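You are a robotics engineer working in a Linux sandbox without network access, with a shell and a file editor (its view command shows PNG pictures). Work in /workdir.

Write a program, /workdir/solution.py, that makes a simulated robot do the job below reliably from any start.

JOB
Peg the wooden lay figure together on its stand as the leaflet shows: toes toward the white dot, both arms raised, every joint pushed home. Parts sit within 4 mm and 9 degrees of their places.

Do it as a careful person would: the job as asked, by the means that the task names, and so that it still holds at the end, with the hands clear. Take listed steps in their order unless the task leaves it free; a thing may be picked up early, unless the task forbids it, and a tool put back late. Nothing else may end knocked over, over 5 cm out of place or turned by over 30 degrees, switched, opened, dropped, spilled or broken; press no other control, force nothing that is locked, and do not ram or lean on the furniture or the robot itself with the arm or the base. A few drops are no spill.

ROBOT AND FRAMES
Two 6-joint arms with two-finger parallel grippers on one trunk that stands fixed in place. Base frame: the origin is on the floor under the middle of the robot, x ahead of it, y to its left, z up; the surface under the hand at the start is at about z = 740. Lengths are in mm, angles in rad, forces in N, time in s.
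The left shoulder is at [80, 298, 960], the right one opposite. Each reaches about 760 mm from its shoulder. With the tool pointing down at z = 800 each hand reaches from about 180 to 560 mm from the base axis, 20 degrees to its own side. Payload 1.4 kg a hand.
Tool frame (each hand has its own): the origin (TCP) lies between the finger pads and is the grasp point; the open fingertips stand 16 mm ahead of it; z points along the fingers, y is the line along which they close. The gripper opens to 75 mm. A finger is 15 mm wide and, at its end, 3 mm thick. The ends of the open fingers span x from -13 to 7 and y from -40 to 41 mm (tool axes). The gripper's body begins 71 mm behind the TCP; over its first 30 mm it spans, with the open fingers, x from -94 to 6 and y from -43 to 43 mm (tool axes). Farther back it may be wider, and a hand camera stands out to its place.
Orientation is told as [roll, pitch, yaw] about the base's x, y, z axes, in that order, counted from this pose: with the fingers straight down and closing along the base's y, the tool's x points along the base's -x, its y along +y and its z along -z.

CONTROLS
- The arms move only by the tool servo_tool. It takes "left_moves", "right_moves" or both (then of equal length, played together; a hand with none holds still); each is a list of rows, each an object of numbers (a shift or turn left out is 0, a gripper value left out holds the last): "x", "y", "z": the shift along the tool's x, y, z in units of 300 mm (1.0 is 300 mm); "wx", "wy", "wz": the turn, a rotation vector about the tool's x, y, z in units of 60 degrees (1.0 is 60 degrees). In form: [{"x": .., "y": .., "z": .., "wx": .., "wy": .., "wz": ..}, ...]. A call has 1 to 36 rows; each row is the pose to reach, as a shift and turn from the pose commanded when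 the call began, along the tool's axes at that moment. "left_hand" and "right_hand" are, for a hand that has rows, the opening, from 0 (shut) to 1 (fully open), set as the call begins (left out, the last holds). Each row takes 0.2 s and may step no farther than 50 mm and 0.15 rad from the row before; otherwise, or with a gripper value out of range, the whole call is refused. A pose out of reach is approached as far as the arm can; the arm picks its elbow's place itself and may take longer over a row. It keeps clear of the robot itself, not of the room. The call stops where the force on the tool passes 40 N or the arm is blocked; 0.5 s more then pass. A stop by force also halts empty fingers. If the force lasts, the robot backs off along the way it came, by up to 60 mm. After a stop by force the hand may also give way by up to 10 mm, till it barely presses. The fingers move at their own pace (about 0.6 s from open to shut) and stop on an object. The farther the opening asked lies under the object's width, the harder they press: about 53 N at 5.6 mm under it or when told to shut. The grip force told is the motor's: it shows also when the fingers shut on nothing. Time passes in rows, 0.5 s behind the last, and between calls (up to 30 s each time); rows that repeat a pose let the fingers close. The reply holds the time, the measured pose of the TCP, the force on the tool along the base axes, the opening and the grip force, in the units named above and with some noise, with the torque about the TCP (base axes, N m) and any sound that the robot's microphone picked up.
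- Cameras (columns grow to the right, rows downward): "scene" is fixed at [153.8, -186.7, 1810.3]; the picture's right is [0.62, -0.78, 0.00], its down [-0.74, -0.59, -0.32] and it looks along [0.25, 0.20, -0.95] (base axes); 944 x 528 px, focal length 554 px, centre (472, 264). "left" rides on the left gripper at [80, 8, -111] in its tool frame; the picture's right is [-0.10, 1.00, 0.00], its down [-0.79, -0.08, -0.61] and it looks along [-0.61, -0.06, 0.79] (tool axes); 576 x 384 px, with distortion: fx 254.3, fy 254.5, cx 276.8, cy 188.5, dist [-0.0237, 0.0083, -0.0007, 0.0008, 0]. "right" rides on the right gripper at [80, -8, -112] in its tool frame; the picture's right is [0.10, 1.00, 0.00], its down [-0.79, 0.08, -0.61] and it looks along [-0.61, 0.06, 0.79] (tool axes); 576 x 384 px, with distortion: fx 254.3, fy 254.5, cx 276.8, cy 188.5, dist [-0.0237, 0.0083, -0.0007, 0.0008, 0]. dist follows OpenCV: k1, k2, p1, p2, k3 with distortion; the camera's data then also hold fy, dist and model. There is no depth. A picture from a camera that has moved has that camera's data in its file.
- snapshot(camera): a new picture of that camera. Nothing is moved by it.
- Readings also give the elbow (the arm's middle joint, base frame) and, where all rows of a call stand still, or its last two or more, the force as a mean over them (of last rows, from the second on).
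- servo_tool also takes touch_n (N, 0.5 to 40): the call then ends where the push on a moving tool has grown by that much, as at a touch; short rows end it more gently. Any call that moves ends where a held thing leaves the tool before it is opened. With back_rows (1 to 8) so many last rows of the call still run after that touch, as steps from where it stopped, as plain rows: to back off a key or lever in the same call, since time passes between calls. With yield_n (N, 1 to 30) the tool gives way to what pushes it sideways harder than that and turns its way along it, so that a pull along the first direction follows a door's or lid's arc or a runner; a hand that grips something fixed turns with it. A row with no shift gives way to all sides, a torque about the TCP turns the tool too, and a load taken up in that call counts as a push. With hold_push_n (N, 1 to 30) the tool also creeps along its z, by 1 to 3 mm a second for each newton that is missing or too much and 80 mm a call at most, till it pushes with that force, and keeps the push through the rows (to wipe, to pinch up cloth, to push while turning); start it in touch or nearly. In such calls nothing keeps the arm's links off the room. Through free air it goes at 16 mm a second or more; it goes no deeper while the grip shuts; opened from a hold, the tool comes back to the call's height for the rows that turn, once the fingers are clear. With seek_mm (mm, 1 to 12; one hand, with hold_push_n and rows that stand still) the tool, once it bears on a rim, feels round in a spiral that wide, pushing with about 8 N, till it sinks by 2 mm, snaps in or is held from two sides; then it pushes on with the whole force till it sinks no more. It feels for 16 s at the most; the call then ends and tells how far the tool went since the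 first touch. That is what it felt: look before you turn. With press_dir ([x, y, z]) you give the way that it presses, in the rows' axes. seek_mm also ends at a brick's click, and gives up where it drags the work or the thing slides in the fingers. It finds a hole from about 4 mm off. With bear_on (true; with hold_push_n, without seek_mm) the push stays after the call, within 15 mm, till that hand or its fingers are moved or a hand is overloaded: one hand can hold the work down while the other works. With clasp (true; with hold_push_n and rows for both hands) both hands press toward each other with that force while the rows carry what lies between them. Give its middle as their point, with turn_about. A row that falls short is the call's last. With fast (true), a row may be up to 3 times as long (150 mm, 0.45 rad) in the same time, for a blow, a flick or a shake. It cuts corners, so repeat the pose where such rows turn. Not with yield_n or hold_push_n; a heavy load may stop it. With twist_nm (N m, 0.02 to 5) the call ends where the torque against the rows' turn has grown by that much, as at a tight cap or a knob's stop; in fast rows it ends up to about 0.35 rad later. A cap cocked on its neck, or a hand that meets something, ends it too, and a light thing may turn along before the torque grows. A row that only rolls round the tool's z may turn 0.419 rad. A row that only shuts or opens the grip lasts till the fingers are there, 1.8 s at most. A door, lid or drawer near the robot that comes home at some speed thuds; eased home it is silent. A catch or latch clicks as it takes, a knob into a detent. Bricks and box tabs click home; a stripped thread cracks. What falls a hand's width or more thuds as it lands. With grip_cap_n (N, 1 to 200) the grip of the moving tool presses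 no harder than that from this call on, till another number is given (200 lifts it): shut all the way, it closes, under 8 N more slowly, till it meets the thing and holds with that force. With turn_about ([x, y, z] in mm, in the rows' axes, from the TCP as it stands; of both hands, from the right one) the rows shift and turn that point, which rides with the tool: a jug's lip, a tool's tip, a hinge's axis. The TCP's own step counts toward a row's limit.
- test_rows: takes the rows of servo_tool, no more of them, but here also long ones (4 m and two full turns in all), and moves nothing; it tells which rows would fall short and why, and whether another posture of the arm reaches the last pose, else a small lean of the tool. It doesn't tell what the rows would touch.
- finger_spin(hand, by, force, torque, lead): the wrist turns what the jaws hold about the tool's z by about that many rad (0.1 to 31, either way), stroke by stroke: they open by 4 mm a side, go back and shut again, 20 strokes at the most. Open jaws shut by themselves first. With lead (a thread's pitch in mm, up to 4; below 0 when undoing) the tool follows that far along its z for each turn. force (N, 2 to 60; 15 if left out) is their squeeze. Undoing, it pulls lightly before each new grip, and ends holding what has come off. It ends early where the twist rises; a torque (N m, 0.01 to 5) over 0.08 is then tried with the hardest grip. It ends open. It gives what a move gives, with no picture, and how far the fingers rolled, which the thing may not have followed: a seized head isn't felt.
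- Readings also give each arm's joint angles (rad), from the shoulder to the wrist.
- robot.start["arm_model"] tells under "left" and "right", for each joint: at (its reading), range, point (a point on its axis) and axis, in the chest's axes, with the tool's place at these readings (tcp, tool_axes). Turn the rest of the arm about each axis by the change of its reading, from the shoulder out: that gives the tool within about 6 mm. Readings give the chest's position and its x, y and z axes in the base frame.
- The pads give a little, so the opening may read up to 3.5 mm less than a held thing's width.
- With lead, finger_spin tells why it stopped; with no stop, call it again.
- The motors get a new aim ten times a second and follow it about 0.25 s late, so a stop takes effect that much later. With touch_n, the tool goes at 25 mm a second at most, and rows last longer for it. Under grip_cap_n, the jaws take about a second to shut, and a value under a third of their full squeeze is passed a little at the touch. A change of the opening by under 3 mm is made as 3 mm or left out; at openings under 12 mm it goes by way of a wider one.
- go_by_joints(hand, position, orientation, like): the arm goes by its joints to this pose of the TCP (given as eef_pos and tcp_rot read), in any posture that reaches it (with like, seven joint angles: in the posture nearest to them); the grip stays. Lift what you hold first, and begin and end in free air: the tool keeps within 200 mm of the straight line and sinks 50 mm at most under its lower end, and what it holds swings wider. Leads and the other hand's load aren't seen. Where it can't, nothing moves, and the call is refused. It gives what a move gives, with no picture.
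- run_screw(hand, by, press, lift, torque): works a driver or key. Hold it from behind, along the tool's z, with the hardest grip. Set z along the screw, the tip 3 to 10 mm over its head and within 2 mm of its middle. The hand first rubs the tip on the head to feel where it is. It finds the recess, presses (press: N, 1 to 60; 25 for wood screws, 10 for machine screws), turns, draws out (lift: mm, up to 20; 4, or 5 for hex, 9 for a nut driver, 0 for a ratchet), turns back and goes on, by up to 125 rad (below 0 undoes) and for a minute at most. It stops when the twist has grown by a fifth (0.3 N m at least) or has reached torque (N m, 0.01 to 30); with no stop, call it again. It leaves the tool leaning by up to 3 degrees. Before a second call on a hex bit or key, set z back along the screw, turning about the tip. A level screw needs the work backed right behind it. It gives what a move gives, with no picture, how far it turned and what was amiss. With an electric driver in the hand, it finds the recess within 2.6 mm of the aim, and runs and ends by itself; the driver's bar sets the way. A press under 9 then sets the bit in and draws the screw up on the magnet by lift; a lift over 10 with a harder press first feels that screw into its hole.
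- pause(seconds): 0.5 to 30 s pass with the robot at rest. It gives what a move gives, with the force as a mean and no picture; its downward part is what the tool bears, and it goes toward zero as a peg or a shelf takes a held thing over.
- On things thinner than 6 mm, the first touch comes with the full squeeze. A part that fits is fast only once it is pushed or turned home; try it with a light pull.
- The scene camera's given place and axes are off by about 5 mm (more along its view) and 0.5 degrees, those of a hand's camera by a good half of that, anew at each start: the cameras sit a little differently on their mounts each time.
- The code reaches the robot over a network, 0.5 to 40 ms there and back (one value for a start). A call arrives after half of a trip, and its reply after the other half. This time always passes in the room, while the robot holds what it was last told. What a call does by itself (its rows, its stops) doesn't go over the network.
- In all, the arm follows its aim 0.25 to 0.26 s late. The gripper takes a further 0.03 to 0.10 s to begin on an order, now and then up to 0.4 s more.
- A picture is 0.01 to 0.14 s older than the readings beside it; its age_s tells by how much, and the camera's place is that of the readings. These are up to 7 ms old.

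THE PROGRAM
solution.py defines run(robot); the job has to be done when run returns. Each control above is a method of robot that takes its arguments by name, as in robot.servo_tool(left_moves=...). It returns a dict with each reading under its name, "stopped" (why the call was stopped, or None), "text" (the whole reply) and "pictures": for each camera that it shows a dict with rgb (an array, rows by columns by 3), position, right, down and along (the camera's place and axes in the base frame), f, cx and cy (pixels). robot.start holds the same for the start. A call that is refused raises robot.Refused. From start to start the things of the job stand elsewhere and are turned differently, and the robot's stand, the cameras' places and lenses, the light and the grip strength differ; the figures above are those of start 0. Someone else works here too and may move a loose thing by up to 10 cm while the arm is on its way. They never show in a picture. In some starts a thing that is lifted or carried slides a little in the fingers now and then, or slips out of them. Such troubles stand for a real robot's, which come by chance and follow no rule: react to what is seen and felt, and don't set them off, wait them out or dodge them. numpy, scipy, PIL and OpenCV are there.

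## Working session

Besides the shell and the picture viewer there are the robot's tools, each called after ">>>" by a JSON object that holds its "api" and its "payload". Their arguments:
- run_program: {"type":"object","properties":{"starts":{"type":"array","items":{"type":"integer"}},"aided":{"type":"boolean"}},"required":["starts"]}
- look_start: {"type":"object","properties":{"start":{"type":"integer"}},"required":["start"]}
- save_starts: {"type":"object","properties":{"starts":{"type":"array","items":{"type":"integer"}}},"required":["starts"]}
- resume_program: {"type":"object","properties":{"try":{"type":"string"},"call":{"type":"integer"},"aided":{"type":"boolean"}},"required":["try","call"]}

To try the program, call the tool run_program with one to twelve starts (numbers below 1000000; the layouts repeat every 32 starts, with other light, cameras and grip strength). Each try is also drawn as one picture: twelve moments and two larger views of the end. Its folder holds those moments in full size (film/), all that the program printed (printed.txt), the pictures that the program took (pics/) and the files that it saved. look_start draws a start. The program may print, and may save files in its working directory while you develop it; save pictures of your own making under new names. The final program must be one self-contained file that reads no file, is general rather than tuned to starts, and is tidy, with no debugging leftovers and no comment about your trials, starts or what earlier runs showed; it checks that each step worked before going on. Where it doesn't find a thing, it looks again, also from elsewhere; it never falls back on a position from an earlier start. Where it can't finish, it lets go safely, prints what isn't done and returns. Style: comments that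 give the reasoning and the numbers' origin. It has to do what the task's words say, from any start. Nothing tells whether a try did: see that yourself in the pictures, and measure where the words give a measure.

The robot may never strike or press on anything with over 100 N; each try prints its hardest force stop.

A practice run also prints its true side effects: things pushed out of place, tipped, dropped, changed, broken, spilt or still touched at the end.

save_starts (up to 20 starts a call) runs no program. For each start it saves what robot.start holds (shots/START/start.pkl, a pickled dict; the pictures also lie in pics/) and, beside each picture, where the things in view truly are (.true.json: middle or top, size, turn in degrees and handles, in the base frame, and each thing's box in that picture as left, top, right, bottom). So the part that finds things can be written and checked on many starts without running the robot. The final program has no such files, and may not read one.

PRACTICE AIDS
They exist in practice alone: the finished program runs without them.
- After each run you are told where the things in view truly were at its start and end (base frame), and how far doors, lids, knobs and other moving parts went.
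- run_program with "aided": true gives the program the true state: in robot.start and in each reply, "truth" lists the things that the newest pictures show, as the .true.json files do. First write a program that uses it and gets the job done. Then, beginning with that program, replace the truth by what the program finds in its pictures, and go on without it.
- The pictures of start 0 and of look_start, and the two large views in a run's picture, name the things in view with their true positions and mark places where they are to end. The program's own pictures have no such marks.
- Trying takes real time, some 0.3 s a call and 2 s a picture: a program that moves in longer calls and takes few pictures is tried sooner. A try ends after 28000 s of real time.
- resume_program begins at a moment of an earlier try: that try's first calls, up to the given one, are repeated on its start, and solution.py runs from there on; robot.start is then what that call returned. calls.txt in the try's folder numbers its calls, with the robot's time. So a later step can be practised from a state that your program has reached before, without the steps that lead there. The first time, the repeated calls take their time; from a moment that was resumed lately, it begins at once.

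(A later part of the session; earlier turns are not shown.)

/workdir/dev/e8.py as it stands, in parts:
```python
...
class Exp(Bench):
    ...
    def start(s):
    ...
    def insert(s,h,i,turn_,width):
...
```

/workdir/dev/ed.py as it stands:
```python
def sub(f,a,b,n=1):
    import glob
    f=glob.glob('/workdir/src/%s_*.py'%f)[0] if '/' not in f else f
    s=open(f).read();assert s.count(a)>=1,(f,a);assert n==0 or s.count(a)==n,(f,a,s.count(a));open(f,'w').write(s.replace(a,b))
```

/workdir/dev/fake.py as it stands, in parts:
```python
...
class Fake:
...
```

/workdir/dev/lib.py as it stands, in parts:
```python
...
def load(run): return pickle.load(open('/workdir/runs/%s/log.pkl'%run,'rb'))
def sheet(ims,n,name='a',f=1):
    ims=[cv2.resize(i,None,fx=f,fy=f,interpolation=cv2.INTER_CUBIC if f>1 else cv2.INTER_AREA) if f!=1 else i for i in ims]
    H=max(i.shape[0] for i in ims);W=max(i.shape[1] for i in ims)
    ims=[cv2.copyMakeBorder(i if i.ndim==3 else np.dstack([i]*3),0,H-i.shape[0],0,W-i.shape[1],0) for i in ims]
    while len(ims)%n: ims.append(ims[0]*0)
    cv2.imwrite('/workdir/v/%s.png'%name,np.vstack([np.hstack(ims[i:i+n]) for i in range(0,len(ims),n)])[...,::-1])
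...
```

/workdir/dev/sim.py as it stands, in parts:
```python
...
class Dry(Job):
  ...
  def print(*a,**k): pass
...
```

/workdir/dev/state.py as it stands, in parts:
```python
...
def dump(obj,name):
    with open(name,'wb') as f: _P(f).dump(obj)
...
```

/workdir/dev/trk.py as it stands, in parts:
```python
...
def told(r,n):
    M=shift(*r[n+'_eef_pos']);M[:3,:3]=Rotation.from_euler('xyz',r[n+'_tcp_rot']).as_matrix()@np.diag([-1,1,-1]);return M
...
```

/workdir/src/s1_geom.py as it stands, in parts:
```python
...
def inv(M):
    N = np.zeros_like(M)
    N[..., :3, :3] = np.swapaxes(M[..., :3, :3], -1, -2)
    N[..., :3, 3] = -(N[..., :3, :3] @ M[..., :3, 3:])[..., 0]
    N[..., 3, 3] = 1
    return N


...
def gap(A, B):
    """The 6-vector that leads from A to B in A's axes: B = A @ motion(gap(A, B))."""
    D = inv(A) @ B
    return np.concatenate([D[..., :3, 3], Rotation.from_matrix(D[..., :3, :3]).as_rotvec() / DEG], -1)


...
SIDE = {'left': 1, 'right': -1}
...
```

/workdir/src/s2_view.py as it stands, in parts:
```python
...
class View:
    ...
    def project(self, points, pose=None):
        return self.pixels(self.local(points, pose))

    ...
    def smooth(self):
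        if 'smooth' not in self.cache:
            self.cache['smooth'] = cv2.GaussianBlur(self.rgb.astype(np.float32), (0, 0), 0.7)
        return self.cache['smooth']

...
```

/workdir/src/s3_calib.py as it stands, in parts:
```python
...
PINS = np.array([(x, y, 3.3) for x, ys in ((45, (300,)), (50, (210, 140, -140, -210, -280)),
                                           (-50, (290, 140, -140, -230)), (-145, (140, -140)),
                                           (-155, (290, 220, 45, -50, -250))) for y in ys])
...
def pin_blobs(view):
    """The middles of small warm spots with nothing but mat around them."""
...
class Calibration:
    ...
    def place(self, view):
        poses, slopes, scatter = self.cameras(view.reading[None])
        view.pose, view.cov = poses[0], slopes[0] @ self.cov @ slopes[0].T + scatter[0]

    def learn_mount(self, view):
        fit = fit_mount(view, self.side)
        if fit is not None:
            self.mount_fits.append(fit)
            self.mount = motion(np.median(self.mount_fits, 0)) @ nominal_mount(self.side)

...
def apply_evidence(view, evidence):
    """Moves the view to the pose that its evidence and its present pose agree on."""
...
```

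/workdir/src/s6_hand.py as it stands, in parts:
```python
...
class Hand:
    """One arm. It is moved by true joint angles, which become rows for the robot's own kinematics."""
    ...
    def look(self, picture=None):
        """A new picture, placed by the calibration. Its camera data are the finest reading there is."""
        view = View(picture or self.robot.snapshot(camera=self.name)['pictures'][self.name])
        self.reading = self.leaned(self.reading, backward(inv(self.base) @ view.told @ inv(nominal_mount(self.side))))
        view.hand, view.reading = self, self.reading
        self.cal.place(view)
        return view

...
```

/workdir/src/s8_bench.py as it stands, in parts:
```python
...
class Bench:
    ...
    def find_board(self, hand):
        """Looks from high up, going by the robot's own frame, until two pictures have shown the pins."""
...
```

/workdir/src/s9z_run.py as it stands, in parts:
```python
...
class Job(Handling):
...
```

View /workdir/v/s27.jpg

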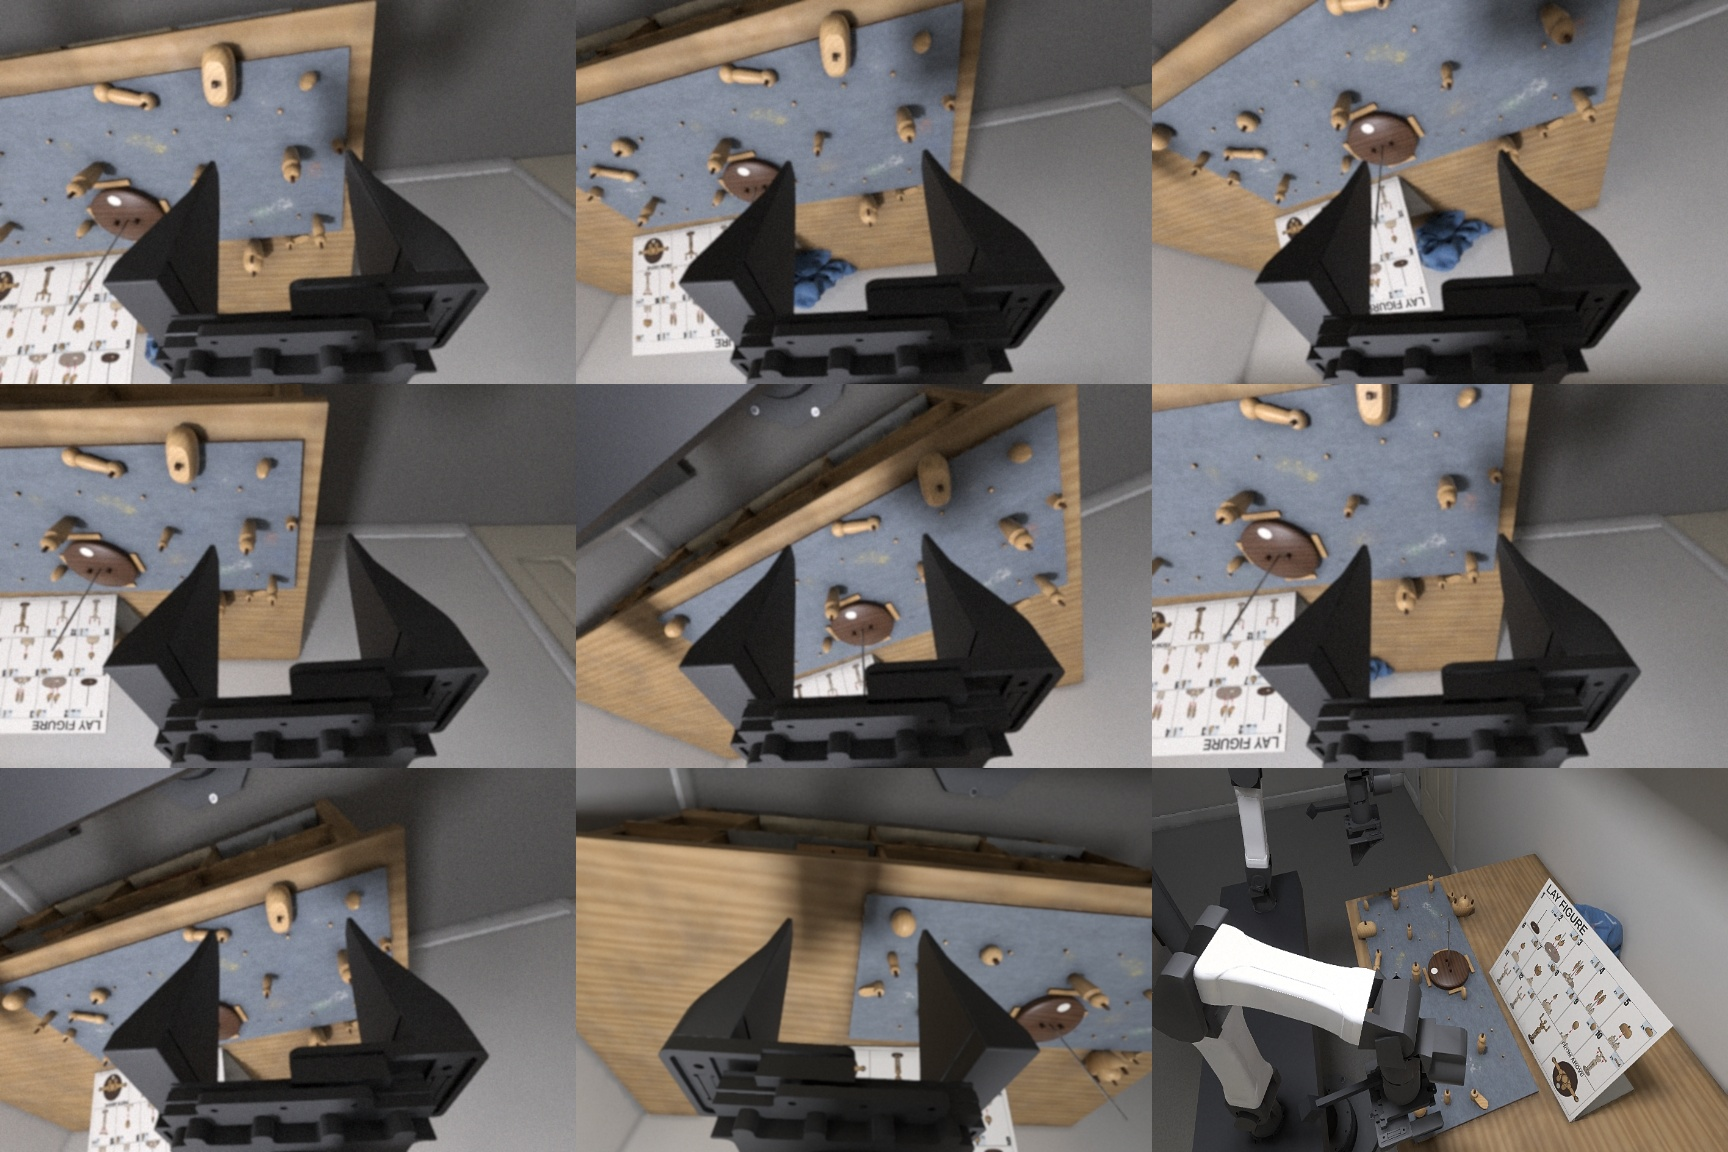

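```bash
cd /workdir; cat > dev/t25.py <<'EOF'
import sys;sys.path.insert(0,'/workdir/dev')
from lib import *
from fake import Fake
R=Fake('035_start27');J=Job(R);ims=[]
_m=match_pins
def match_pins(view,least):
    b=pin_blobs(view);r=_m(view,least);print(len(b),'blobs',r is not None)
    im=cv2.resize(view.rgb,None,fx=1.5,fy=1.5)
    for p in b: cv2.circle(im,tuple((p*1.5).astype(int)),7,(255,0,0),1)
    ims.append(im);V.append(view);return r
V=[]
try: J.find_board(J.hands[0])
except Trouble as e: print(e)
sheet(ims[:4],2,'a')
pickle.dump([(v.rgb) for v in V],open('/tmp/g/v27.pkl','wb'))
v=V[0];w=v.warmth;around = cv2.medianBlur(np.clip(w * 400 + 128, 0, 255).astype(np.uint8), 31);rise = w - (around.astype(np.float32) - 128) / 400
for x,y in ((120,118),(174,131),(196,114),(245,142),(284,114)):
    box=np.s_[y-5:y+6,x-5:x+6];print(x,y,rise[box].max(),w[box].max(),np.median(w[box]),(rise[box]>.055).sum())
EOF
mkdir -p /tmp/g; python3 dev/t25.py
```

```text
the left camera does not find the boardTraceback (most recent call last):
  File "/workdir/dev/t25.py", line 14, in <module>
    sheet(ims[:4],2,'a')
    ~~~~~^^^^^^^^^^^^^^^
  File "/workdir/dev/lib.py", line 9, in sheet
    H=max(i.shape[0] for i in ims);W=max(i.shape[1] for i in ims)
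ValueError: max() iterable argument is empty
```

View /workdir/v/a.png

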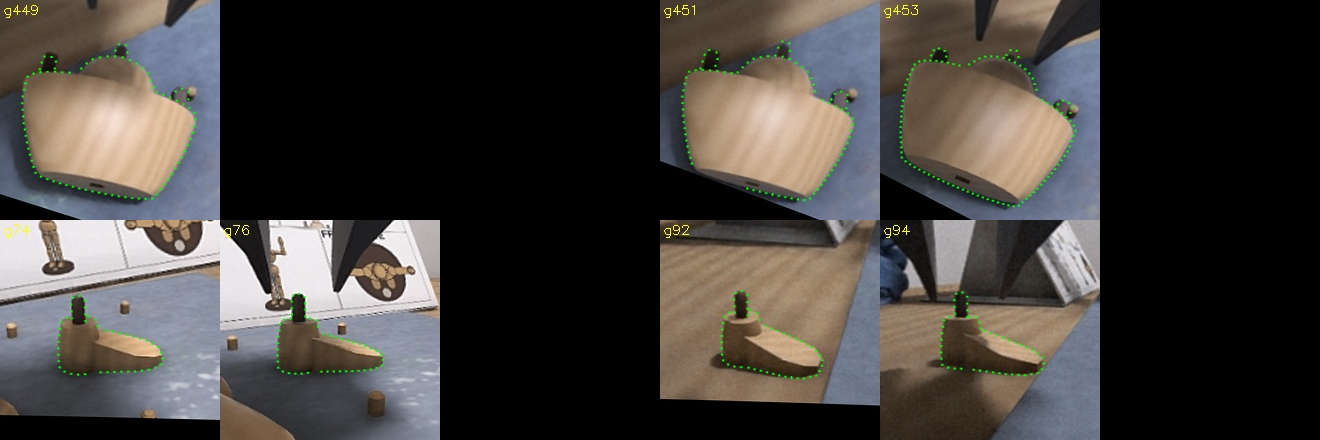

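```bash
cd /workdir; sed -i 's/^from lib import \*/exec(open("\/workdir\/dev\/lib.py").read())/' dev/t25.py; python3 dev/t25.py
```

```text
4 blobs False
3 blobs False
6 blobs True
3 blobs False
4 blobs False
4 blobs False
1 blobs False
the left camera does not find the board
120 118 0.008829128 -0.03867087 -0.044705674 0
174 131 0.1317862 0.08178619 -0.041687958 21
196 114 0.0057093576 -0.04679064 -0.051061645 0
245 142 0.0068244934 -0.048022375 -0.052559216 0
284 114 0.14816052 0.09566052 -0.053692758 20
```

View /workdir/v/a.png

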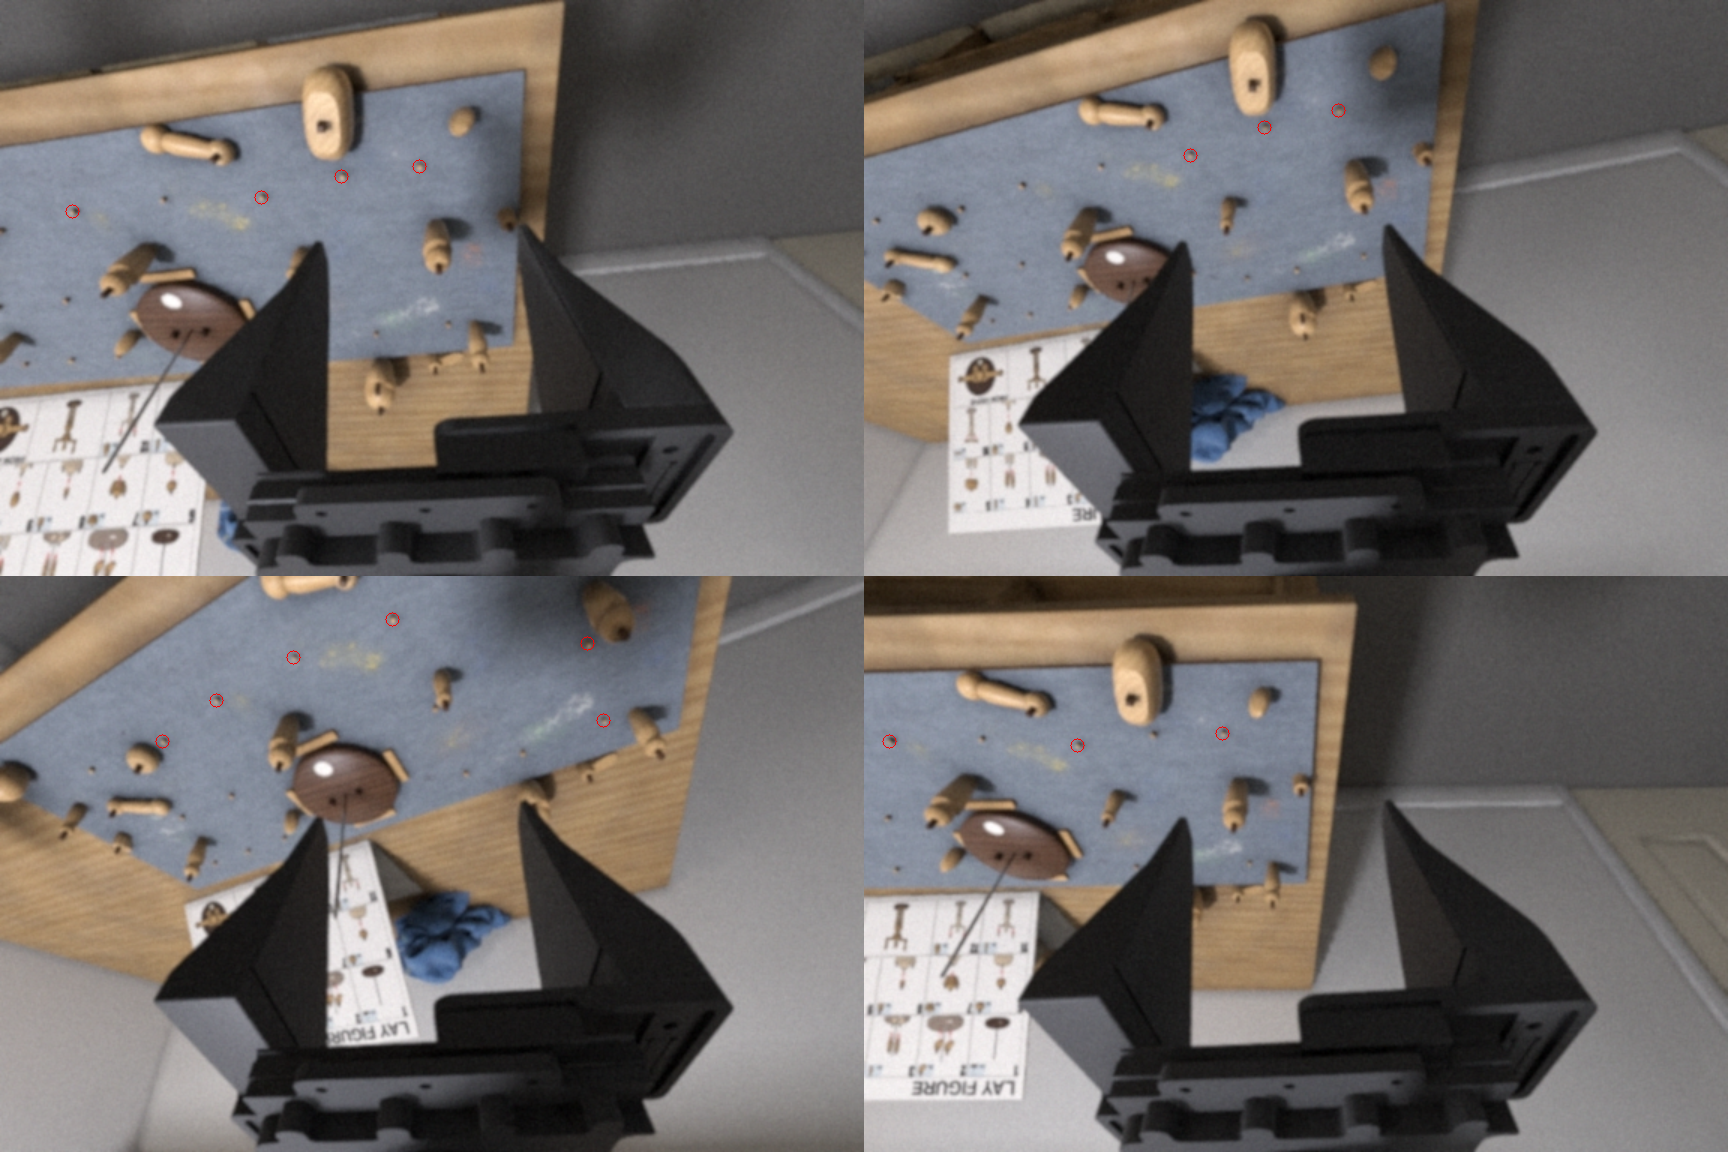

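>>> {"api": "save_starts", "payload": {"starts": [64,65,66,67,68,69,70,71,72,73,74,75,76,77,78,79,80,81,82,83]}}

```text
shots/64: start.pkl, pics/000_scene.true.json, pics/000_right.true.json, pics/000_left.true.json
shots/65: start.pkl, pics/000_scene.true.json, pics/000_right.true.json, pics/000_left.true.json
shots/66: start.pkl, pics/000_scene.true.json, pics/000_right.true.json, pics/000_left.true.json
shots/67: start.pkl, pics/000_scene.true.json, pics/000_right.true.json, pics/000_left.true.json
shots/68: start.pkl, pics/000_scene.true.json, pics/000_right.true.json, pics/000_left.true.json
shots/69: start.pkl, pics/000_scene.true.json, pics/000_right.true.json, pics/000_left.true.json
shots/70: start.pkl, pics/000_scene.true.json, pics/000_right.true.json, pics/000_left.true.json
shots/71: start.pkl, pics/000_scene.true.json, pics/000_right.true.json, pics/000_left.true.json
shots/72: start.pkl, pics/000_scene.true.json, pics/000_right.true.json, pics/000_left.true.json
shots/73: start.pkl, pics/000_scene.true.json, pics/000_right.true.json, pics/000_left.true.json
shots/74: start.pkl, pics/000_scene.true.json, pics/000_right.true.json, pics/000_left.true.json
shots/75: start.pkl, pics/000_scene.true.json, pics/000_right.true.json, pics/000_left.true.json
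shots/76: start.pkl, pics/000_scene.true.json, pics/000_right.true.json, pics/000_left.true.json
shots/77: start.pkl, pics/000_scene.true.json, pics/000_right.true.json, pics/000_left.true.json
shots/78: start.pkl, pics/000_scene.true.json, pics/000_right.true.json, pics/000_left.true.json
shots/79: start.pkl, pics/000_scene.true.json, pics/000_right.true.json, pics/000_left.true.json
shots/80: start.pkl, pics/000_scene.true.json, pics/000_right.true.json, pics/000_left.true.json
shots/81: start.pkl, pics/000_scene.true.json, pics/000_right.true.json, pics/000_left.true.json
shots/82: start.pkl, pics/000_scene.true.json, pics/000_right.true.json, pics/000_left.true.json
shots/83: start.pkl, pics/000_scene.true.json, pics/000_right.true.json, pics/000_left.true.json
```

>>> {"api": "save_starts", "payload": {"starts": [84,85,86,87,88,89,90,91,96,97,98,99,100,101,102,103,104,105,106,107]}}

```text
shots/84: start.pkl, pics/000_scene.true.json, pics/000_right.true.json, pics/000_left.true.json
shots/85: start.pkl, pics/000_scene.true.json, pics/000_right.true.json, pics/000_left.true.json
shots/86: start.pkl, pics/000_scene.true.json, pics/000_right.true.json, pics/000_left.true.json
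shots/87: start.pkl, pics/000_scene.true.json, pics/000_right.true.json, pics/000_left.true.json
shots/88: start.pkl, pics/000_scene.true.json, pics/000_right.true.json, pics/000_left.true.json
shots/89: start.pkl, pics/000_scene.true.json, pics/000_right.true.json, pics/000_left.true.json
shots/90: start.pkl, pics/000_scene.true.json, pics/000_right.true.json, pics/000_left.true.json
shots/91: start.pkl, pics/000_scene.true.json, pics/000_right.true.json, pics/000_left.true.json
shots/96: start.pkl, pics/000_scene.true.json, pics/000_right.true.json, pics/000_left.true.json
shots/97: start.pkl, pics/000_scene.true.json, pics/000_right.true.json, pics/000_left.true.json
shots/98: start.pkl, pics/000_scene.true.json, pics/000_right.true.json, pics/000_left.true.json
shots/99: start.pkl, pics/000_scene.true.json, pics/000_right.true.json, pics/000_left.true.json
shots/100: start.pkl, pics/000_scene.true.json, pics/000_right.true.json, pics/000_left.true.json
shots/101: start.pkl, pics/000_scene.true.json, pics/000_right.true.json, pics/000_left.true.json
shots/102: start.pkl, pics/000_scene.true.json, pics/000_right.true.json, pics/000_left.true.json
shots/103: start.pkl, pics/000_scene.true.json, pics/000_right.true.json, pics/000_left.true.json
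shots/104: start.pkl, pics/000_scene.true.json, pics/000_right.true.json, pics/000_left.true.json
shots/105: start.pkl, pics/000_scene.true.json, pics/000_right.true.json, pics/000_left.true.json
shots/106: start.pkl, pics/000_scene.true.json, pics/000_right.true.json, pics/000_left.true.json
shots/107: start.pkl, pics/000_scene.true.json, pics/000_right.true.json, pics/000_left.true.json
```

```bash
cd /workdir; cat src/s5s_search.py
```

```text
# ---------------------------------------------------------------------------------------------
# Searching for parts: likely spots on the ground, then every shape and pose at each spot
# ---------------------------------------------------------------------------------------------

# Outlines are stored for 400 directions of sight (10 degrees apart), edges for 16 directions.
GOLDEN_ANGLE = np.pi * (3 - np.sqrt(5))
SIGHTS = Rotation.from_euler('yz', np.c_[np.arccos(np.linspace(-.9975, .9975, 400)),
                                         np.arange(400) * GOLDEN_ANGLE]).as_matrix()
EDGE_WAYS = np.c_[np.cos(np.arange(16) * np.pi / 8), np.sin(np.arange(16) * np.pi / 8)]
# What an outline point scores where the picture can't tell.
UNSEEN = 0.3
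# The leaflet is an A3 sheet that leans back; the middle of its lower edge lies near this place.
LEAFLET = shift(123, -240, TABLE_Z) @ turn(1, 30 * DEG)


def off_mat(points):
    """How far the points lie outside the mat's edge; below zero they lie on it."""
    return box_distance(points[..., :2], MAT_LOW, MAT_HIGH)


def ground(points):
    """The height of the stand's top, the mat or the table under the points."""
    return np.where(norm(points[..., :2]) < 56, 20, np.where(off_mat(points) < 0, 0, TABLE_Z))


def cover(view, bodies):
    """Marks the pixels that the grippers and these bodies take; the search passes over them."""
    mask = np.zeros(view.rgb.shape[:2], np.uint8)
    for body in view.screens + [body for body in bodies if view.shows(body.centre, body.shape.radius)]:
        for local in (view.local(carry(body.pose, piece.corners)) for piece in body.shape.pieces):
            if (local[:, 2] > 15).sum() > 2:
                uv = np.clip(view.pixels(local[local[:, 2] > 15]), -3000, 3000)
                cv2.fillConvexPoly(mask, cv2.convexHull(uv.round().astype(np.int32)), 1)
    view.covered = cv2.dilate(mask, np.ones((3, 3), np.uint8)) > 0
    view.cache.pop('edges', None)


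def edge_maps(view):
    """For each outward direction: how well (0 to 255) a pixel does as the outline of something wooden."""
    if 'edges' not in view.cache:
        image, warm = view.smooth, view.warmth
        gain = np.sqrt(80 / (image.mean(2, keepdims=True) + 10))
        dx, dy = (cv2.Sobel(image, cv2.CV_32F, *order, scale=1 / 8) * gain for order in ((1, 0), (0, 1)))
        dx, dy = (np.dstack([d.mean(2), 2 * (d - d.mean(2, keepdims=True))]) for d in (dx, dy))
        xx, xy, yy = (dx * dx).sum(2), (dx * dy).sum(2), (dy * dy).sum(2)
        strength = np.clip((np.sqrt(xx + yy) - 2) / 6, 0, 1) / (xx + yy + 1e-3) ** 5
        maps = []
        for c, s in EDGE_WAYS.astype(np.float32):
            inner, outer = (np.roll(warm, (round(k * s), round(k * c)), (0, 1)) for k in (2, -2))
            wooden = np.clip(inner / 0.06, 0, 1) * np.clip((inner - outer + 0.12) / 0.06, 0, 1)
            edges = (255 * wooden * strength * (c * c * xx + 2 * c * s * xy + s * s * yy) ** 5).astype(np.uint8)
            wide = cv2.dilate(edges, np.ones((3, 3), np.uint8))
            maps.append(np.pad(np.where(view.covered, np.uint8(255 * UNSEEN), cv2.blur(wide, (3, 3))), 1,
                               constant_values=255 * UNSEEN))
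        view.cache['edges'] = np.array(maps)
    return view.cache['edges']


@functools.cache
def template(shape, k):
    """32 points of the shape's outline and their normals, as seen along one of the SIGHTS."""
    right, down, along = SIGHTS[k].T
    view = View(dict(rgb=np.zeros((400, 400, 0)), f=600, cx=200, cy=200, right=right, down=down, along=along,
                     position=shape.centre - 250 * along))
    points, normals, _ = visible_outline(view, Body(shape, np.eye(4)), [], 4)
    return np.c_[points, normals @ [right, down]][np.linspace(0, len(points) - 1, 32).round().astype(int)]


def scores(shape, poses, shifts, views):
    """How well (0 to 1) the outline lies on edges, for each pose moved by each shift."""
    found = []
    for view in views:
        local = inv(view.pose) @ poses
        centres = carry(local, shape.centre[None])[:, 0]
        sights = (np.einsum('nji,nj->ni', local[:, :3, :3], centres) @ SIGHTS[:, :, 2].T).argmax(1)
        outlines = np.array([template(shape, k) for k in sights])
        points = carry(local, outlines[..., :3])
        uv = view.pixels(points)
        normals = view.pixels(points + outlines[..., 3:] @ np.swapaxes(local[:, :3, :3], 1, 2)) - uv
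        ways = np.round(np.arctan2(normals[..., 1], normals[..., 0]) * 8 / np.pi).astype(int) % 16
        # The maps have a frame of one pixel, which stands for all that lies outside the picture.
        flow = np.dstack([view.flow(points.reshape(-1, 3)) @ view.pose[:3, :3].T, uv.reshape(-1, 2) + 1.5])
        moves = np.c_[shifts, np.ones(len(shifts))].T.astype(np.float32)
        u, v = (np.clip(flow[:, i].astype(np.float32) @ moves, 0, view.size[i] + 1).astype(np.int32) for i in (0, 1))
        maps = edge_maps(view)
        hits = maps.take((ways.reshape(-1, 1).astype(np.int32) * maps.shape[1] + v) * maps.shape[2] + u)
        found.append(hits.reshape(len(poses), 32, -1).sum(1, np.uint16) / (32 * 255))
    # Another part may hide this one in some pictures.
    return np.sort(found, 0)[len(found) // 4:].mean(0)


def best_of(shape, poses, shifts, views):
    table = scores(shape, poses, shifts, views)
    k, j = np.unravel_index(table.argmax(), table.shape)
    return table[k, j], shift(*shifts[j]) @ poses[k]


def scatter_search(body, views):
    """Tries random poses within the body's spread, ever closer to the best: a wider catch than fit() has."""
    random = np.random.default_rng(0)
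    for scale in (1, 0.5, 0.25):
        turns, shifts = (random.normal(size=(count, 6)) * body.spread * scale for count in (120, 100))
        turns[0] = turns[:, :3] = shifts[0] = 0
        poses = shift(*body.centre) @ motion(turns) @ shift(*-body.centre) @ body.pose
        body.pose = best_of(body.shape, poses, shifts[:, :3], views)[1]


def refit(body, views, others, keep_views=False):
    """Fits a body; where that fails, once more from the best pose within twice its spread."""
    before, wide = body.pose, Body(body.shape, body.pose, 2 * body.spread)
    fit([body], views, others)
    if body.support < 0.65:
        scatter_search(wide, views)
        wide.spread = body.spread
        fit([wide], views, [other for other in others if other is not body])
        if wide.support > body.support + 0.1:
            body.pose = wide.pose
    fit([body], views, others, (2.5, 1.5), keep_views)
    if not body.shape.period:
        body.pose = body.pose @ turn(2, -gap(before, body.pose)[5] * DEG)


def find_leaflet(views):
    """The leaflet's pose, by the step from white to not white along its lower and side edges."""
    rim = np.array([(0, y, 0, 0, 0, 1) for y in range(-195, 196, 30)] +
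                   [(0, s * 210, z, 0, -s, 0) for z in range(10, 130, 15) for s in (1, -1)])
    points = np.r_[rim[:, :3] + 3 * rim[:, 3:], rim[:, :3] - 3 * rim[:, 3:]]
    whites = [np.where(view.covered, np.nan, np.log(view.smooth.min(2) + 10)) for view in views]
    best = np.zeros(3)
    for steps in ((6, 8, 2.5), (1.5, 1, .5)):
        options = best + grid(range(-4, 5), range(-14, 15), range(-3, 4)) * steps
        poses = placed(turn(2, options[:, 2] * DEG), LEAFLET[:3, 3] + options * [1, 1, 0]) @ placed(LEAFLET, 0)
        contrast = 0
        for view, white in zip(views, whites):
            uv = view.project(carry(poses, points))
            inner, outer = np.split(np.where(view.inside(uv), sample(white, uv), np.nan), 2, 1)
            contrast = contrast + np.nansum(np.clip(inner - outer, -.5, .5), 1)
        best = options[contrast.argmax()]
    return poses[contrast.argmax()]


def find_dot(views):
    """The direction from the rod to the white dot, which lies 46 mm out on the stand's dark top."""
    ways = np.arange(180) * 2 * DEG
    ring = np.c_[46 * np.cos(ways), 46 * np.sin(ways), np.full(180, 20)][None]
    near = [view for view in views if view.shows(20 * UP, -50)]
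    light = np.median([sample(view.smooth, view.project(ring))[0].min(1) for view in near] or [0 * ways], 0)
    if light.max() < 1.8 * np.median(light) + 1:
        return None
    return np.angle(np.exp(1j * ways)[light > (light.max() + np.median(light)) / 2].sum())


def leaflet_box(pose, front=4, side=4):
    """The room that the leaflet and its prop take, with a margin: a frame and two corners in it."""
    return inv(pose), np.array([-front, -210 - side, -10]), np.array([150, 210 + side, 300 + front])


def likely_spots(views):
    """Places, 3 mm apart, where the ground looks unlike its surroundings in most pictures."""
    xs, ys = np.arange(-290, 271, 3.), np.arange(-520, 521, 3.)
    plane = grid(xs, ys, [0.]).reshape(len(xs), len(ys), 3)
    plane[..., 2] = ground(plane)
    edge, odd = off_mat(plane), []

    def blur(values, where, mm):
        return cv2.GaussianBlur(values * where, (0, 0), mm / 3) / (cv2.GaussianBlur(where * 1., (0, 0), mm / 3) + 1e-3)

    for view in views:
        eye, uv = view.pose[:3, 3], view.project(plane)
        seen = view.inside(uv, 2) & (view.local(plane)[..., 2] > 30) & (norm(plane - eye) < 520)
        seen &= sample(cv2.dilate(view.covered.astype(np.uint8), np.ones((5, 5), np.uint8)), uv) == 0
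        table = seen & (edge > 3) & (off_mat(eye + (plane - eye) * eye[2] / (eye[2] - TABLE_Z)) > 3)
        # On the mat a part shows by its colour, on the table by its shading, which the grain lacks.
        light = np.log(sample(view.smooth, uv).mean(2) + 10)
        unlike = np.where(table, abs(light - blur(light, table, 14)) / 0.2, (sample(view.warmth, uv) + 0.02) / 0.15)
        odd.append(np.where(seen, blur(np.clip(unlike, 0, 1), table | seen & (edge < -3), 5), np.inf))
    count = np.isfinite(odd).sum(0)
    odd = np.take_along_axis(np.sort(odd, 0), count[None] // 3, 0)[0]
    return plane[cv2.dilate(((count > 1) & (odd > 0.25)).astype(np.uint8), np.ones((5, 5), np.uint8)) > 0]


@functools.cache
def resting_poses(shape, lying):
    """The ways of standing, or else of lying, on level ground, with yaws so close that no end is 3.5 mm off."""
    poses = []
    for rest in shape.rests[1:] if lying else shape.rests[:1]:
        period = 2 * np.pi if rest[2, 2] < 0.9 else shape.period
        count = int(np.ceil(period * shape.radius / 7)) or 1
        poses.append(turn(2, np.arange(count) * period / count) @ rest)
    return np.concatenate(poses)


def nearest_views(views, point, count):
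    """The closest pictures that show a point."""
    near = [view for view in views
            if view.shows(point, -12) and not view.covered[tuple(view.project(point)[::-1].astype(int))]]
    return sorted(near, key=lambda view: norm(view.pose[:3, 3] - point))[:count]


def guesses(shapes, spots, views, fallen):
    """For each shape, stance and 36 mm square of spots, the best pose there as (score, body)."""
    squares = np.unique(spots[:, :2] // 36, axis=0, return_inverse=True)[1].ravel()
    for square in np.unique(squares):
        some = spots[squares == square]
        middle = some.mean(0)
        near = nearest_views(views, middle + 15 * UP, 5)
        for shape, lying in itertools.product(shapes if len(near) > 1 else (), range(1 + fallen)):
            poses = resting_poses(shape, lying)
            stances = [(poses, some, (2, 2, .6, 1, 1, 6), 0.03 * lying)]
            # A wide part on the mat's edge leans by about 17 degrees, with its outer end on the table.
            brink = some[(off_mat(some) > -3) & (off_mat(some) < shape.radius)]
            if fallen and len(brink) and shape.radius > 26:
                outward = np.r_[middle[:2] - np.clip(middle[:2], MAT_LOW + 60, MAT_HIGH - 60), 0]
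                outward = np.sign(outward) * (abs(outward) == abs(outward).max())
                stances.append((motion(np.r_[0, 0, 0, 17 * np.cross(UP, outward)]) @ poses,
                                np.c_[brink[:, :2], -np.tan(17 * DEG) * off_mat(brink)],
                                (3, 3, 2, 6, 6, 8), 0.03 * lying + 0.05))
            for poses, places, spread, doubt in stances:
                score, pose = best_of(shape, shift(*middle) @ poses, places - middle, near)
                if score > 0.33:
                    yield score - doubt, Body(shape, pose, spread, doubt)


def overlap(a, b):
    return norm(a.centre - b.centre) < a.shape.radius + b.shape.radius and \
        (cdist(a.balls[:, :3], b.balls[:, :3]) < a.balls[:, 3:] + b.balls[:, 3] - 5).any()


def find_parts(wanted, views, known, spots, fallen, enough):
    """Looks for the wanted shapes (as often as each is listed) at the spots that known bodies leave free.

    The best guesses are fitted in turn. One with enough support is taken at once unless a rival at
    its place explains more; the others are returned as well, the best first."""
    wanted, found, doubtful = list(wanted), [], []
    for view in views:
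        cover(view, [body for body in known if body.shape is not STAND])
    low = np.concatenate([body.balls[body.balls[:, 2] < 50] for body in known])
    spots = spots[(cdist(spots[:, :2], low[:, :2]) > low[:, 3]).all(1)]
    queue = sorted(guesses(list(dict.fromkeys(wanted)), spots, views, fallen), key=lambda guess: -guess[0])

    def possible(body):
        return body.shape in wanted and not any(overlap(body, other) for other in known + found)

    for _ in range(12 + 2 * len(wanted)):
        queue = [guess for guess in queue if possible(guess[1])]
        if not queue:
            break
        rivals = [guess for guess in queue if guess[0] > 0.75 * queue[0][0] and
                  norm(guess[1].centre - queue[0][1].centre) < 25][:3 + fallen]
        queue = [guess for guess in queue if guess not in rivals]
        for _, body in rivals:
            near = nearest_views(views, body.centre, 6)
            if near:
                scatter_search(body, near)
                fit([body], near, known + found, (3.5, 2.5, 1.5, 1.5))
        best = max((body for _, body in rivals), key=merit)
        if best.support > enough and best.peg > 0.5 and possible(best):
            found.append(best)
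            wanted.remove(best.shape)
        else:
            doubtful.append(best)
    return found, sorted(filter(possible, doubtful), key=merit, reverse=True)


def merit(body):
    return (body.support - body.doubt - 0.3 * max(0.5 - body.peg, 0) - 0.4) * np.sqrt(body.points)
```

```bash
cd /workdir; cat > dev/cams.py <<'EOF'
exec(open("/workdir/dev/lib.py").read())
import json
from fake import Fake
def starts():
    out={}
    for d in sorted(glob.glob('/workdir/shots/*'),key=lambda d:int(d.split('/')[-1])): out[d.split('/')[-1]]=pickle.load(open(d+'/start.pkl','rb'))
    for r in sorted(glob.glob('/workdir/runs/03[1235]_*')): out[r.split('start')[-1]]=pickle.load(open(r+'/log.pkl','rb'))[0]['r']
    return out
if not os.path.exists('/tmp/g/starts.pkl'): pickle.dump(starts(),open('/tmp/g/starts.pkl','wb'))
S=pickle.load(open('/tmp/g/starts.pkl','rb'))
class R:
    def __init__(s,st): s.start=st
def first(k,name):
    h=Hand(R(S[k]),name);v=h.look(S[k]['pictures'][name]);h.cal.learn_mount(v);h.cal.place(v);return h,v
if __name__=='__main__':
  T=[]
  for k in S:
    for name in SIDE:
        h,v=first(k,name);w=v.warmth;g=v.smooth.mean(2)
        mat=cv2.erode(((w<np.percentile(w,3)+.04)&(g>50)).astype(np.uint8),np.ones((9,9)))>0
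        wood=cv2.erode(((w>.1)&(g>60)).astype(np.uint8),np.ones((5,5)))>0
        raw=v.rgb.astype(np.float32).mean(2);hp=raw-cv2.GaussianBlur(raw,(0,0),1.5)
        gr=np.hypot(cv2.Sobel(g,5,1,0),cv2.Sobel(g,5,0,1))/8;rng=cv2.dilate(g,np.ones((9,9)))-cv2.erode(g,np.ones((9,9)));top=(gr==cv2.dilate(gr,np.ones((3,3))))&(rng>70)
        rise=w-cv2.GaussianBlur(w,(0,0),5)
        T.append((k,name[0],np.median(w[mat]),np.median(w[wood]),np.median(g[mat]),1.48*np.median(abs(hp[mat])),np.percentile((gr/rng.clip(1))[top],70),1000*1.48*np.median(abs(rise[mat])),len(pin_blobs(v)),len(h.cal.mount_fits),match_pins(v,6) is not None))
  pickle.dump(T,open('/tmp/g/camstats.pkl','wb'))
  X=np.array([t[2:] for t in T],float);np.set_printoptions(precision=3)
  print('matw woodw bright noise sharp wnoise blobs mount match',len(T))
  for p in (0,5,25,50,75,95,100): print(p,np.percentile(X,p,axis=0))
  print(X[:,-2:].mean(0))
  for j,lab in ((4,'sharp'),(6,'blobs'),(2,'bright')): print(lab,[(T[i][0]+T[i][1],round(X[i,j],3)) for i in np.argsort(X[:,j])[:12]])
  for j,lab in ((0,'matw'),(5,'wnoise'),(2,'bright')): print(lab,[(T[i][0]+T[i][1],round(X[i,j],3)) for i in np.argsort(-X[:,j])[:8]])
  print('woodw low',[(T[i][0]+T[i][1],round(X[i,1],3)) for i in np.argsort(X[:,1])[:8]])
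  print([t for t in T if t[0]=='27'])
EOF
cd dev; python3 cams.py 2>&1 | sed 's/np.float64//g; s/np.float32//g'
```

```text
matw woodw bright noise sharp wnoise blobs mount match 148
0 [-0.118  0.11  96.28   1.044  0.273  1.811  1.     1.     0.   ]
5 [ -0.103   0.114 111.299   1.236   0.289   2.118   2.      1.      0.   ]
25 [ -0.088   0.117 125.384   1.523   0.325   2.582   5.      1.      0.   ]
50 [ -0.074   0.124 135.059   1.73    0.344   3.122   8.      1.      1.   ]
75 [ -0.063   0.137 147.85    2.009   0.358   3.694  11.      1.      1.   ]
95 [ -0.041   0.159 164.835   2.476   0.375   4.53   13.65    1.      1.   ]
100 [ -0.026   0.17  175.402   2.892   0.393   5.297  14.      1.      1.   ]
[1.    0.696]
sharp [('14r', (0.273)), ('3r', (0.279)), ('15r', (0.28)), ('27l', (0.28)), ('99r', (0.281)), ('84l', (0.284)), ('68l', (0.285)), ('27r', (0.289)), ('103r', (0.29)), ('101r', (0.291)), ('21r', (0.291)), ('80l', (0.292))]
blobs [('1l', (1.0)), ('3r', (1.0)), ('84l', (1.0)), ('2r', (2.0)), ('66l', (2.0)), ('66r', (2.0)), ('80l', (2.0)), ('13l', (2.0)), ('106l', (2.0)), ('99r', (2.0)), ('46r', (2.0)), ('21r', (2.0))]
bright [('7r', (96.28)), ('21l', (105.428)), ('82r', (106.32)), ('64r', (108.055)), ('4r', (109.108)), ('103r', (109.832)), ('103l', (110.439)), ('102r', (110.973)), ('90l', (111.904)), ('22l', (112.998)), ('40r', (113.259)), ('22r', (113.412))]
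matw [('34r', (-0.026)), ('107l', (-0.027)), ('85l', (-0.031)), ('83r', (-0.033)), ('85r', (-0.034)), ('79l', (-0.035)), ('24r', (-0.036)), ('99r', (-0.04))]
wnoise [('1r', (5.297)), ('81r', (5.097)), ('16l', (4.989)), ('99r', (4.986)), ('46r', (4.821)), ('11l', (4.556)), ('21r', (4.543)), ('66r', (4.536))]
bright [('45l', (175.402)), ('91r', (175.123)), ('2r', (172.385)), ('34r', (168.003)), ('105l', (167.921)), ('13l', (166.221)), ('91l', (165.237)), ('9l', (164.86))]
woodw low [('14l', (0.11)), ('77r', (0.112)), ('81r', (0.112)), ('25r', (0.112)), ('24l', (0.112)), ('39l', (0.113)), ('71l', (0.113)), ('98r', (0.114))]
[('27', 'l', (-0.051085178), (0.14056164), (144.02869), (1.9277872), (0.2799297), (3.1750987), 4, 1, False), ('27', 'r', (-0.05034761), (0.14849532), (124.505226), (1.141797), (0.288976), (3.0727282), 2, 1, False)]
```

```bash
cd /workdir; python3 - <<'EOF'
import sys;sys.path.insert(0,'dev')
from ed import sub
sub('s3','''    """The middles of small warm spots with nothing but mat around them."""
''','''    """The middles of small warm spots with nothing but mat around them. A near pin is warmer than the mat by
    0.25, a far and blurred one by 0.04; a picture's grain makes up to 0.005."""
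''')
sub('s3','''    boxes, middles = cv2.connectedComponentsWithStats((rise > 0.055).astype(np.uint8))[2:]
''','''    level = np.clip(0.4 * cv2.dilate(rise, np.ones((9, 9))), 0.018, 0.055)
    boxes, middles = cv2.connectedComponentsWithStats((rise > level).astype(np.uint8))[2:]
''')
sub('s3','''        if top < 0.09 or np.percentile(warm[box][rim], 90) > warm[box].max() - 0.1 or \\''',
'''        if top < 0.04 or np.percentile(warm[box][rim], 90) > warm[box].max() - min(0.7 * top, 0.1) or \\''')
EOF
cat > dev/t26.py <<'EOF'
exec(open("/workdir/dev/cams.py").read().split("if __name__")[0])
new=pin_blobs
G={};exec(open('/workdir/dev/src_old8/s3_calib.py').read(),dict(globals()),G);old=G['pin_blobs']
for lab,f in (('old',old),('new',new)):
    pin_blobs=f;T=[];bad=[]
    for k in S:
        for name in SIDE:
            h,v=first(k,name);b=f(v);e=match_pins(v,6)
            if not e: T.append((len(b),0,np.nan,np.nan));bad.append(k+name[0]);continue
            apply_evidence(v,e);d=cKDTree(v.project(PINS)).query(b)[0];n=(d<1.2).sum()
            o=(v.told@inv(v.pose))
            T.append((len(b),n,np.sqrt((d[d<1.2]**2).mean()),abs(gap(np.eye(4),o)[3:]).max()))
    X=np.array(T);print(lab,'blobs',X[:,0].mean(),'matched',(X[:,1]>0).mean(),X[X[:,1]>0,1].mean(),'false',(X[:,0]-X[:,1])[X[:,1]>0].mean(),'rms',np.nanmean(X[:,2]),'turn',np.nanpercentile(X[:,3],[50,90,100]),bad if len(bad)<20 else '')
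EOF
cd dev; python3 t26.py; cd ..;  python3 dev/t25.py 2>&1 | head -8
```

```text
old blobs 7.716216216216216 matched 0.6959459459459459 9.300970873786408 false 0.2621359223300971 rms 0.1481681030989586 turn [2.64 4.02 4.63] 
new blobs 11.222972972972974 matched 0.831081081081081 10.585365853658537 false 1.886178861788618 rms 0.17089451617167367 turn [2.67 3.92 4.65] 
12 blobs True
12 blobs True
120 118 0.008829128 -0.03867087 -0.044705674 0
174 131 0.1317862 0.08178619 -0.041687958 21
196 114 0.0057093576 -0.04679064 -0.051061645 0
245 142 0.0068244934 -0.048022375 -0.052559216 0
284 114 0.14816052 0.09566052 -0.053692758 20
```

```bash
cd /workdir; cat > dev/t27.py <<'EOF'
exec(open("/workdir/dev/cams.py").read().split("if __name__")[0])
ims=[];L=[]
for k in S:
    for name in SIDE:
        h,v=first(k,name);b=pin_blobs(v);e=match_pins(v,6)
        if e: continue
        L.append((k+name[0],len(b)));im=v.rgb[:300].copy()
        for p in b: cv2.circle(im,tuple(p.round().astype(int)),6,(255,0,0),1)
        cv2.putText(im,k+name[0],(5,20),0,.6,(255,255,0),2);ims.append((len(b),im))
print(L);ims.sort(key=lambda t:-t[0]);sheet([i for _,i in ims[:12]],3,'a')
EOF
cd dev; python3 t27.py
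```

```text
[('2r', 4), ('3r', 5), ('12r', 5), ('13r', 3), ('65r', 7), ('66r', 6), ('67r', 5), ('76r', 4), ('77l', 8), ('79r', 5), ('81l', 4), ('84l', 6), ('84r', 5), ('86r', 7), ('97r', 5), ('98r', 5), ('99r', 5), ('106l', 6), ('34r', 6), ('45r', 3), ('46r', 4), ('17l', 4), ('19r', 5), ('21r', 5), ('25r', 5)]
```

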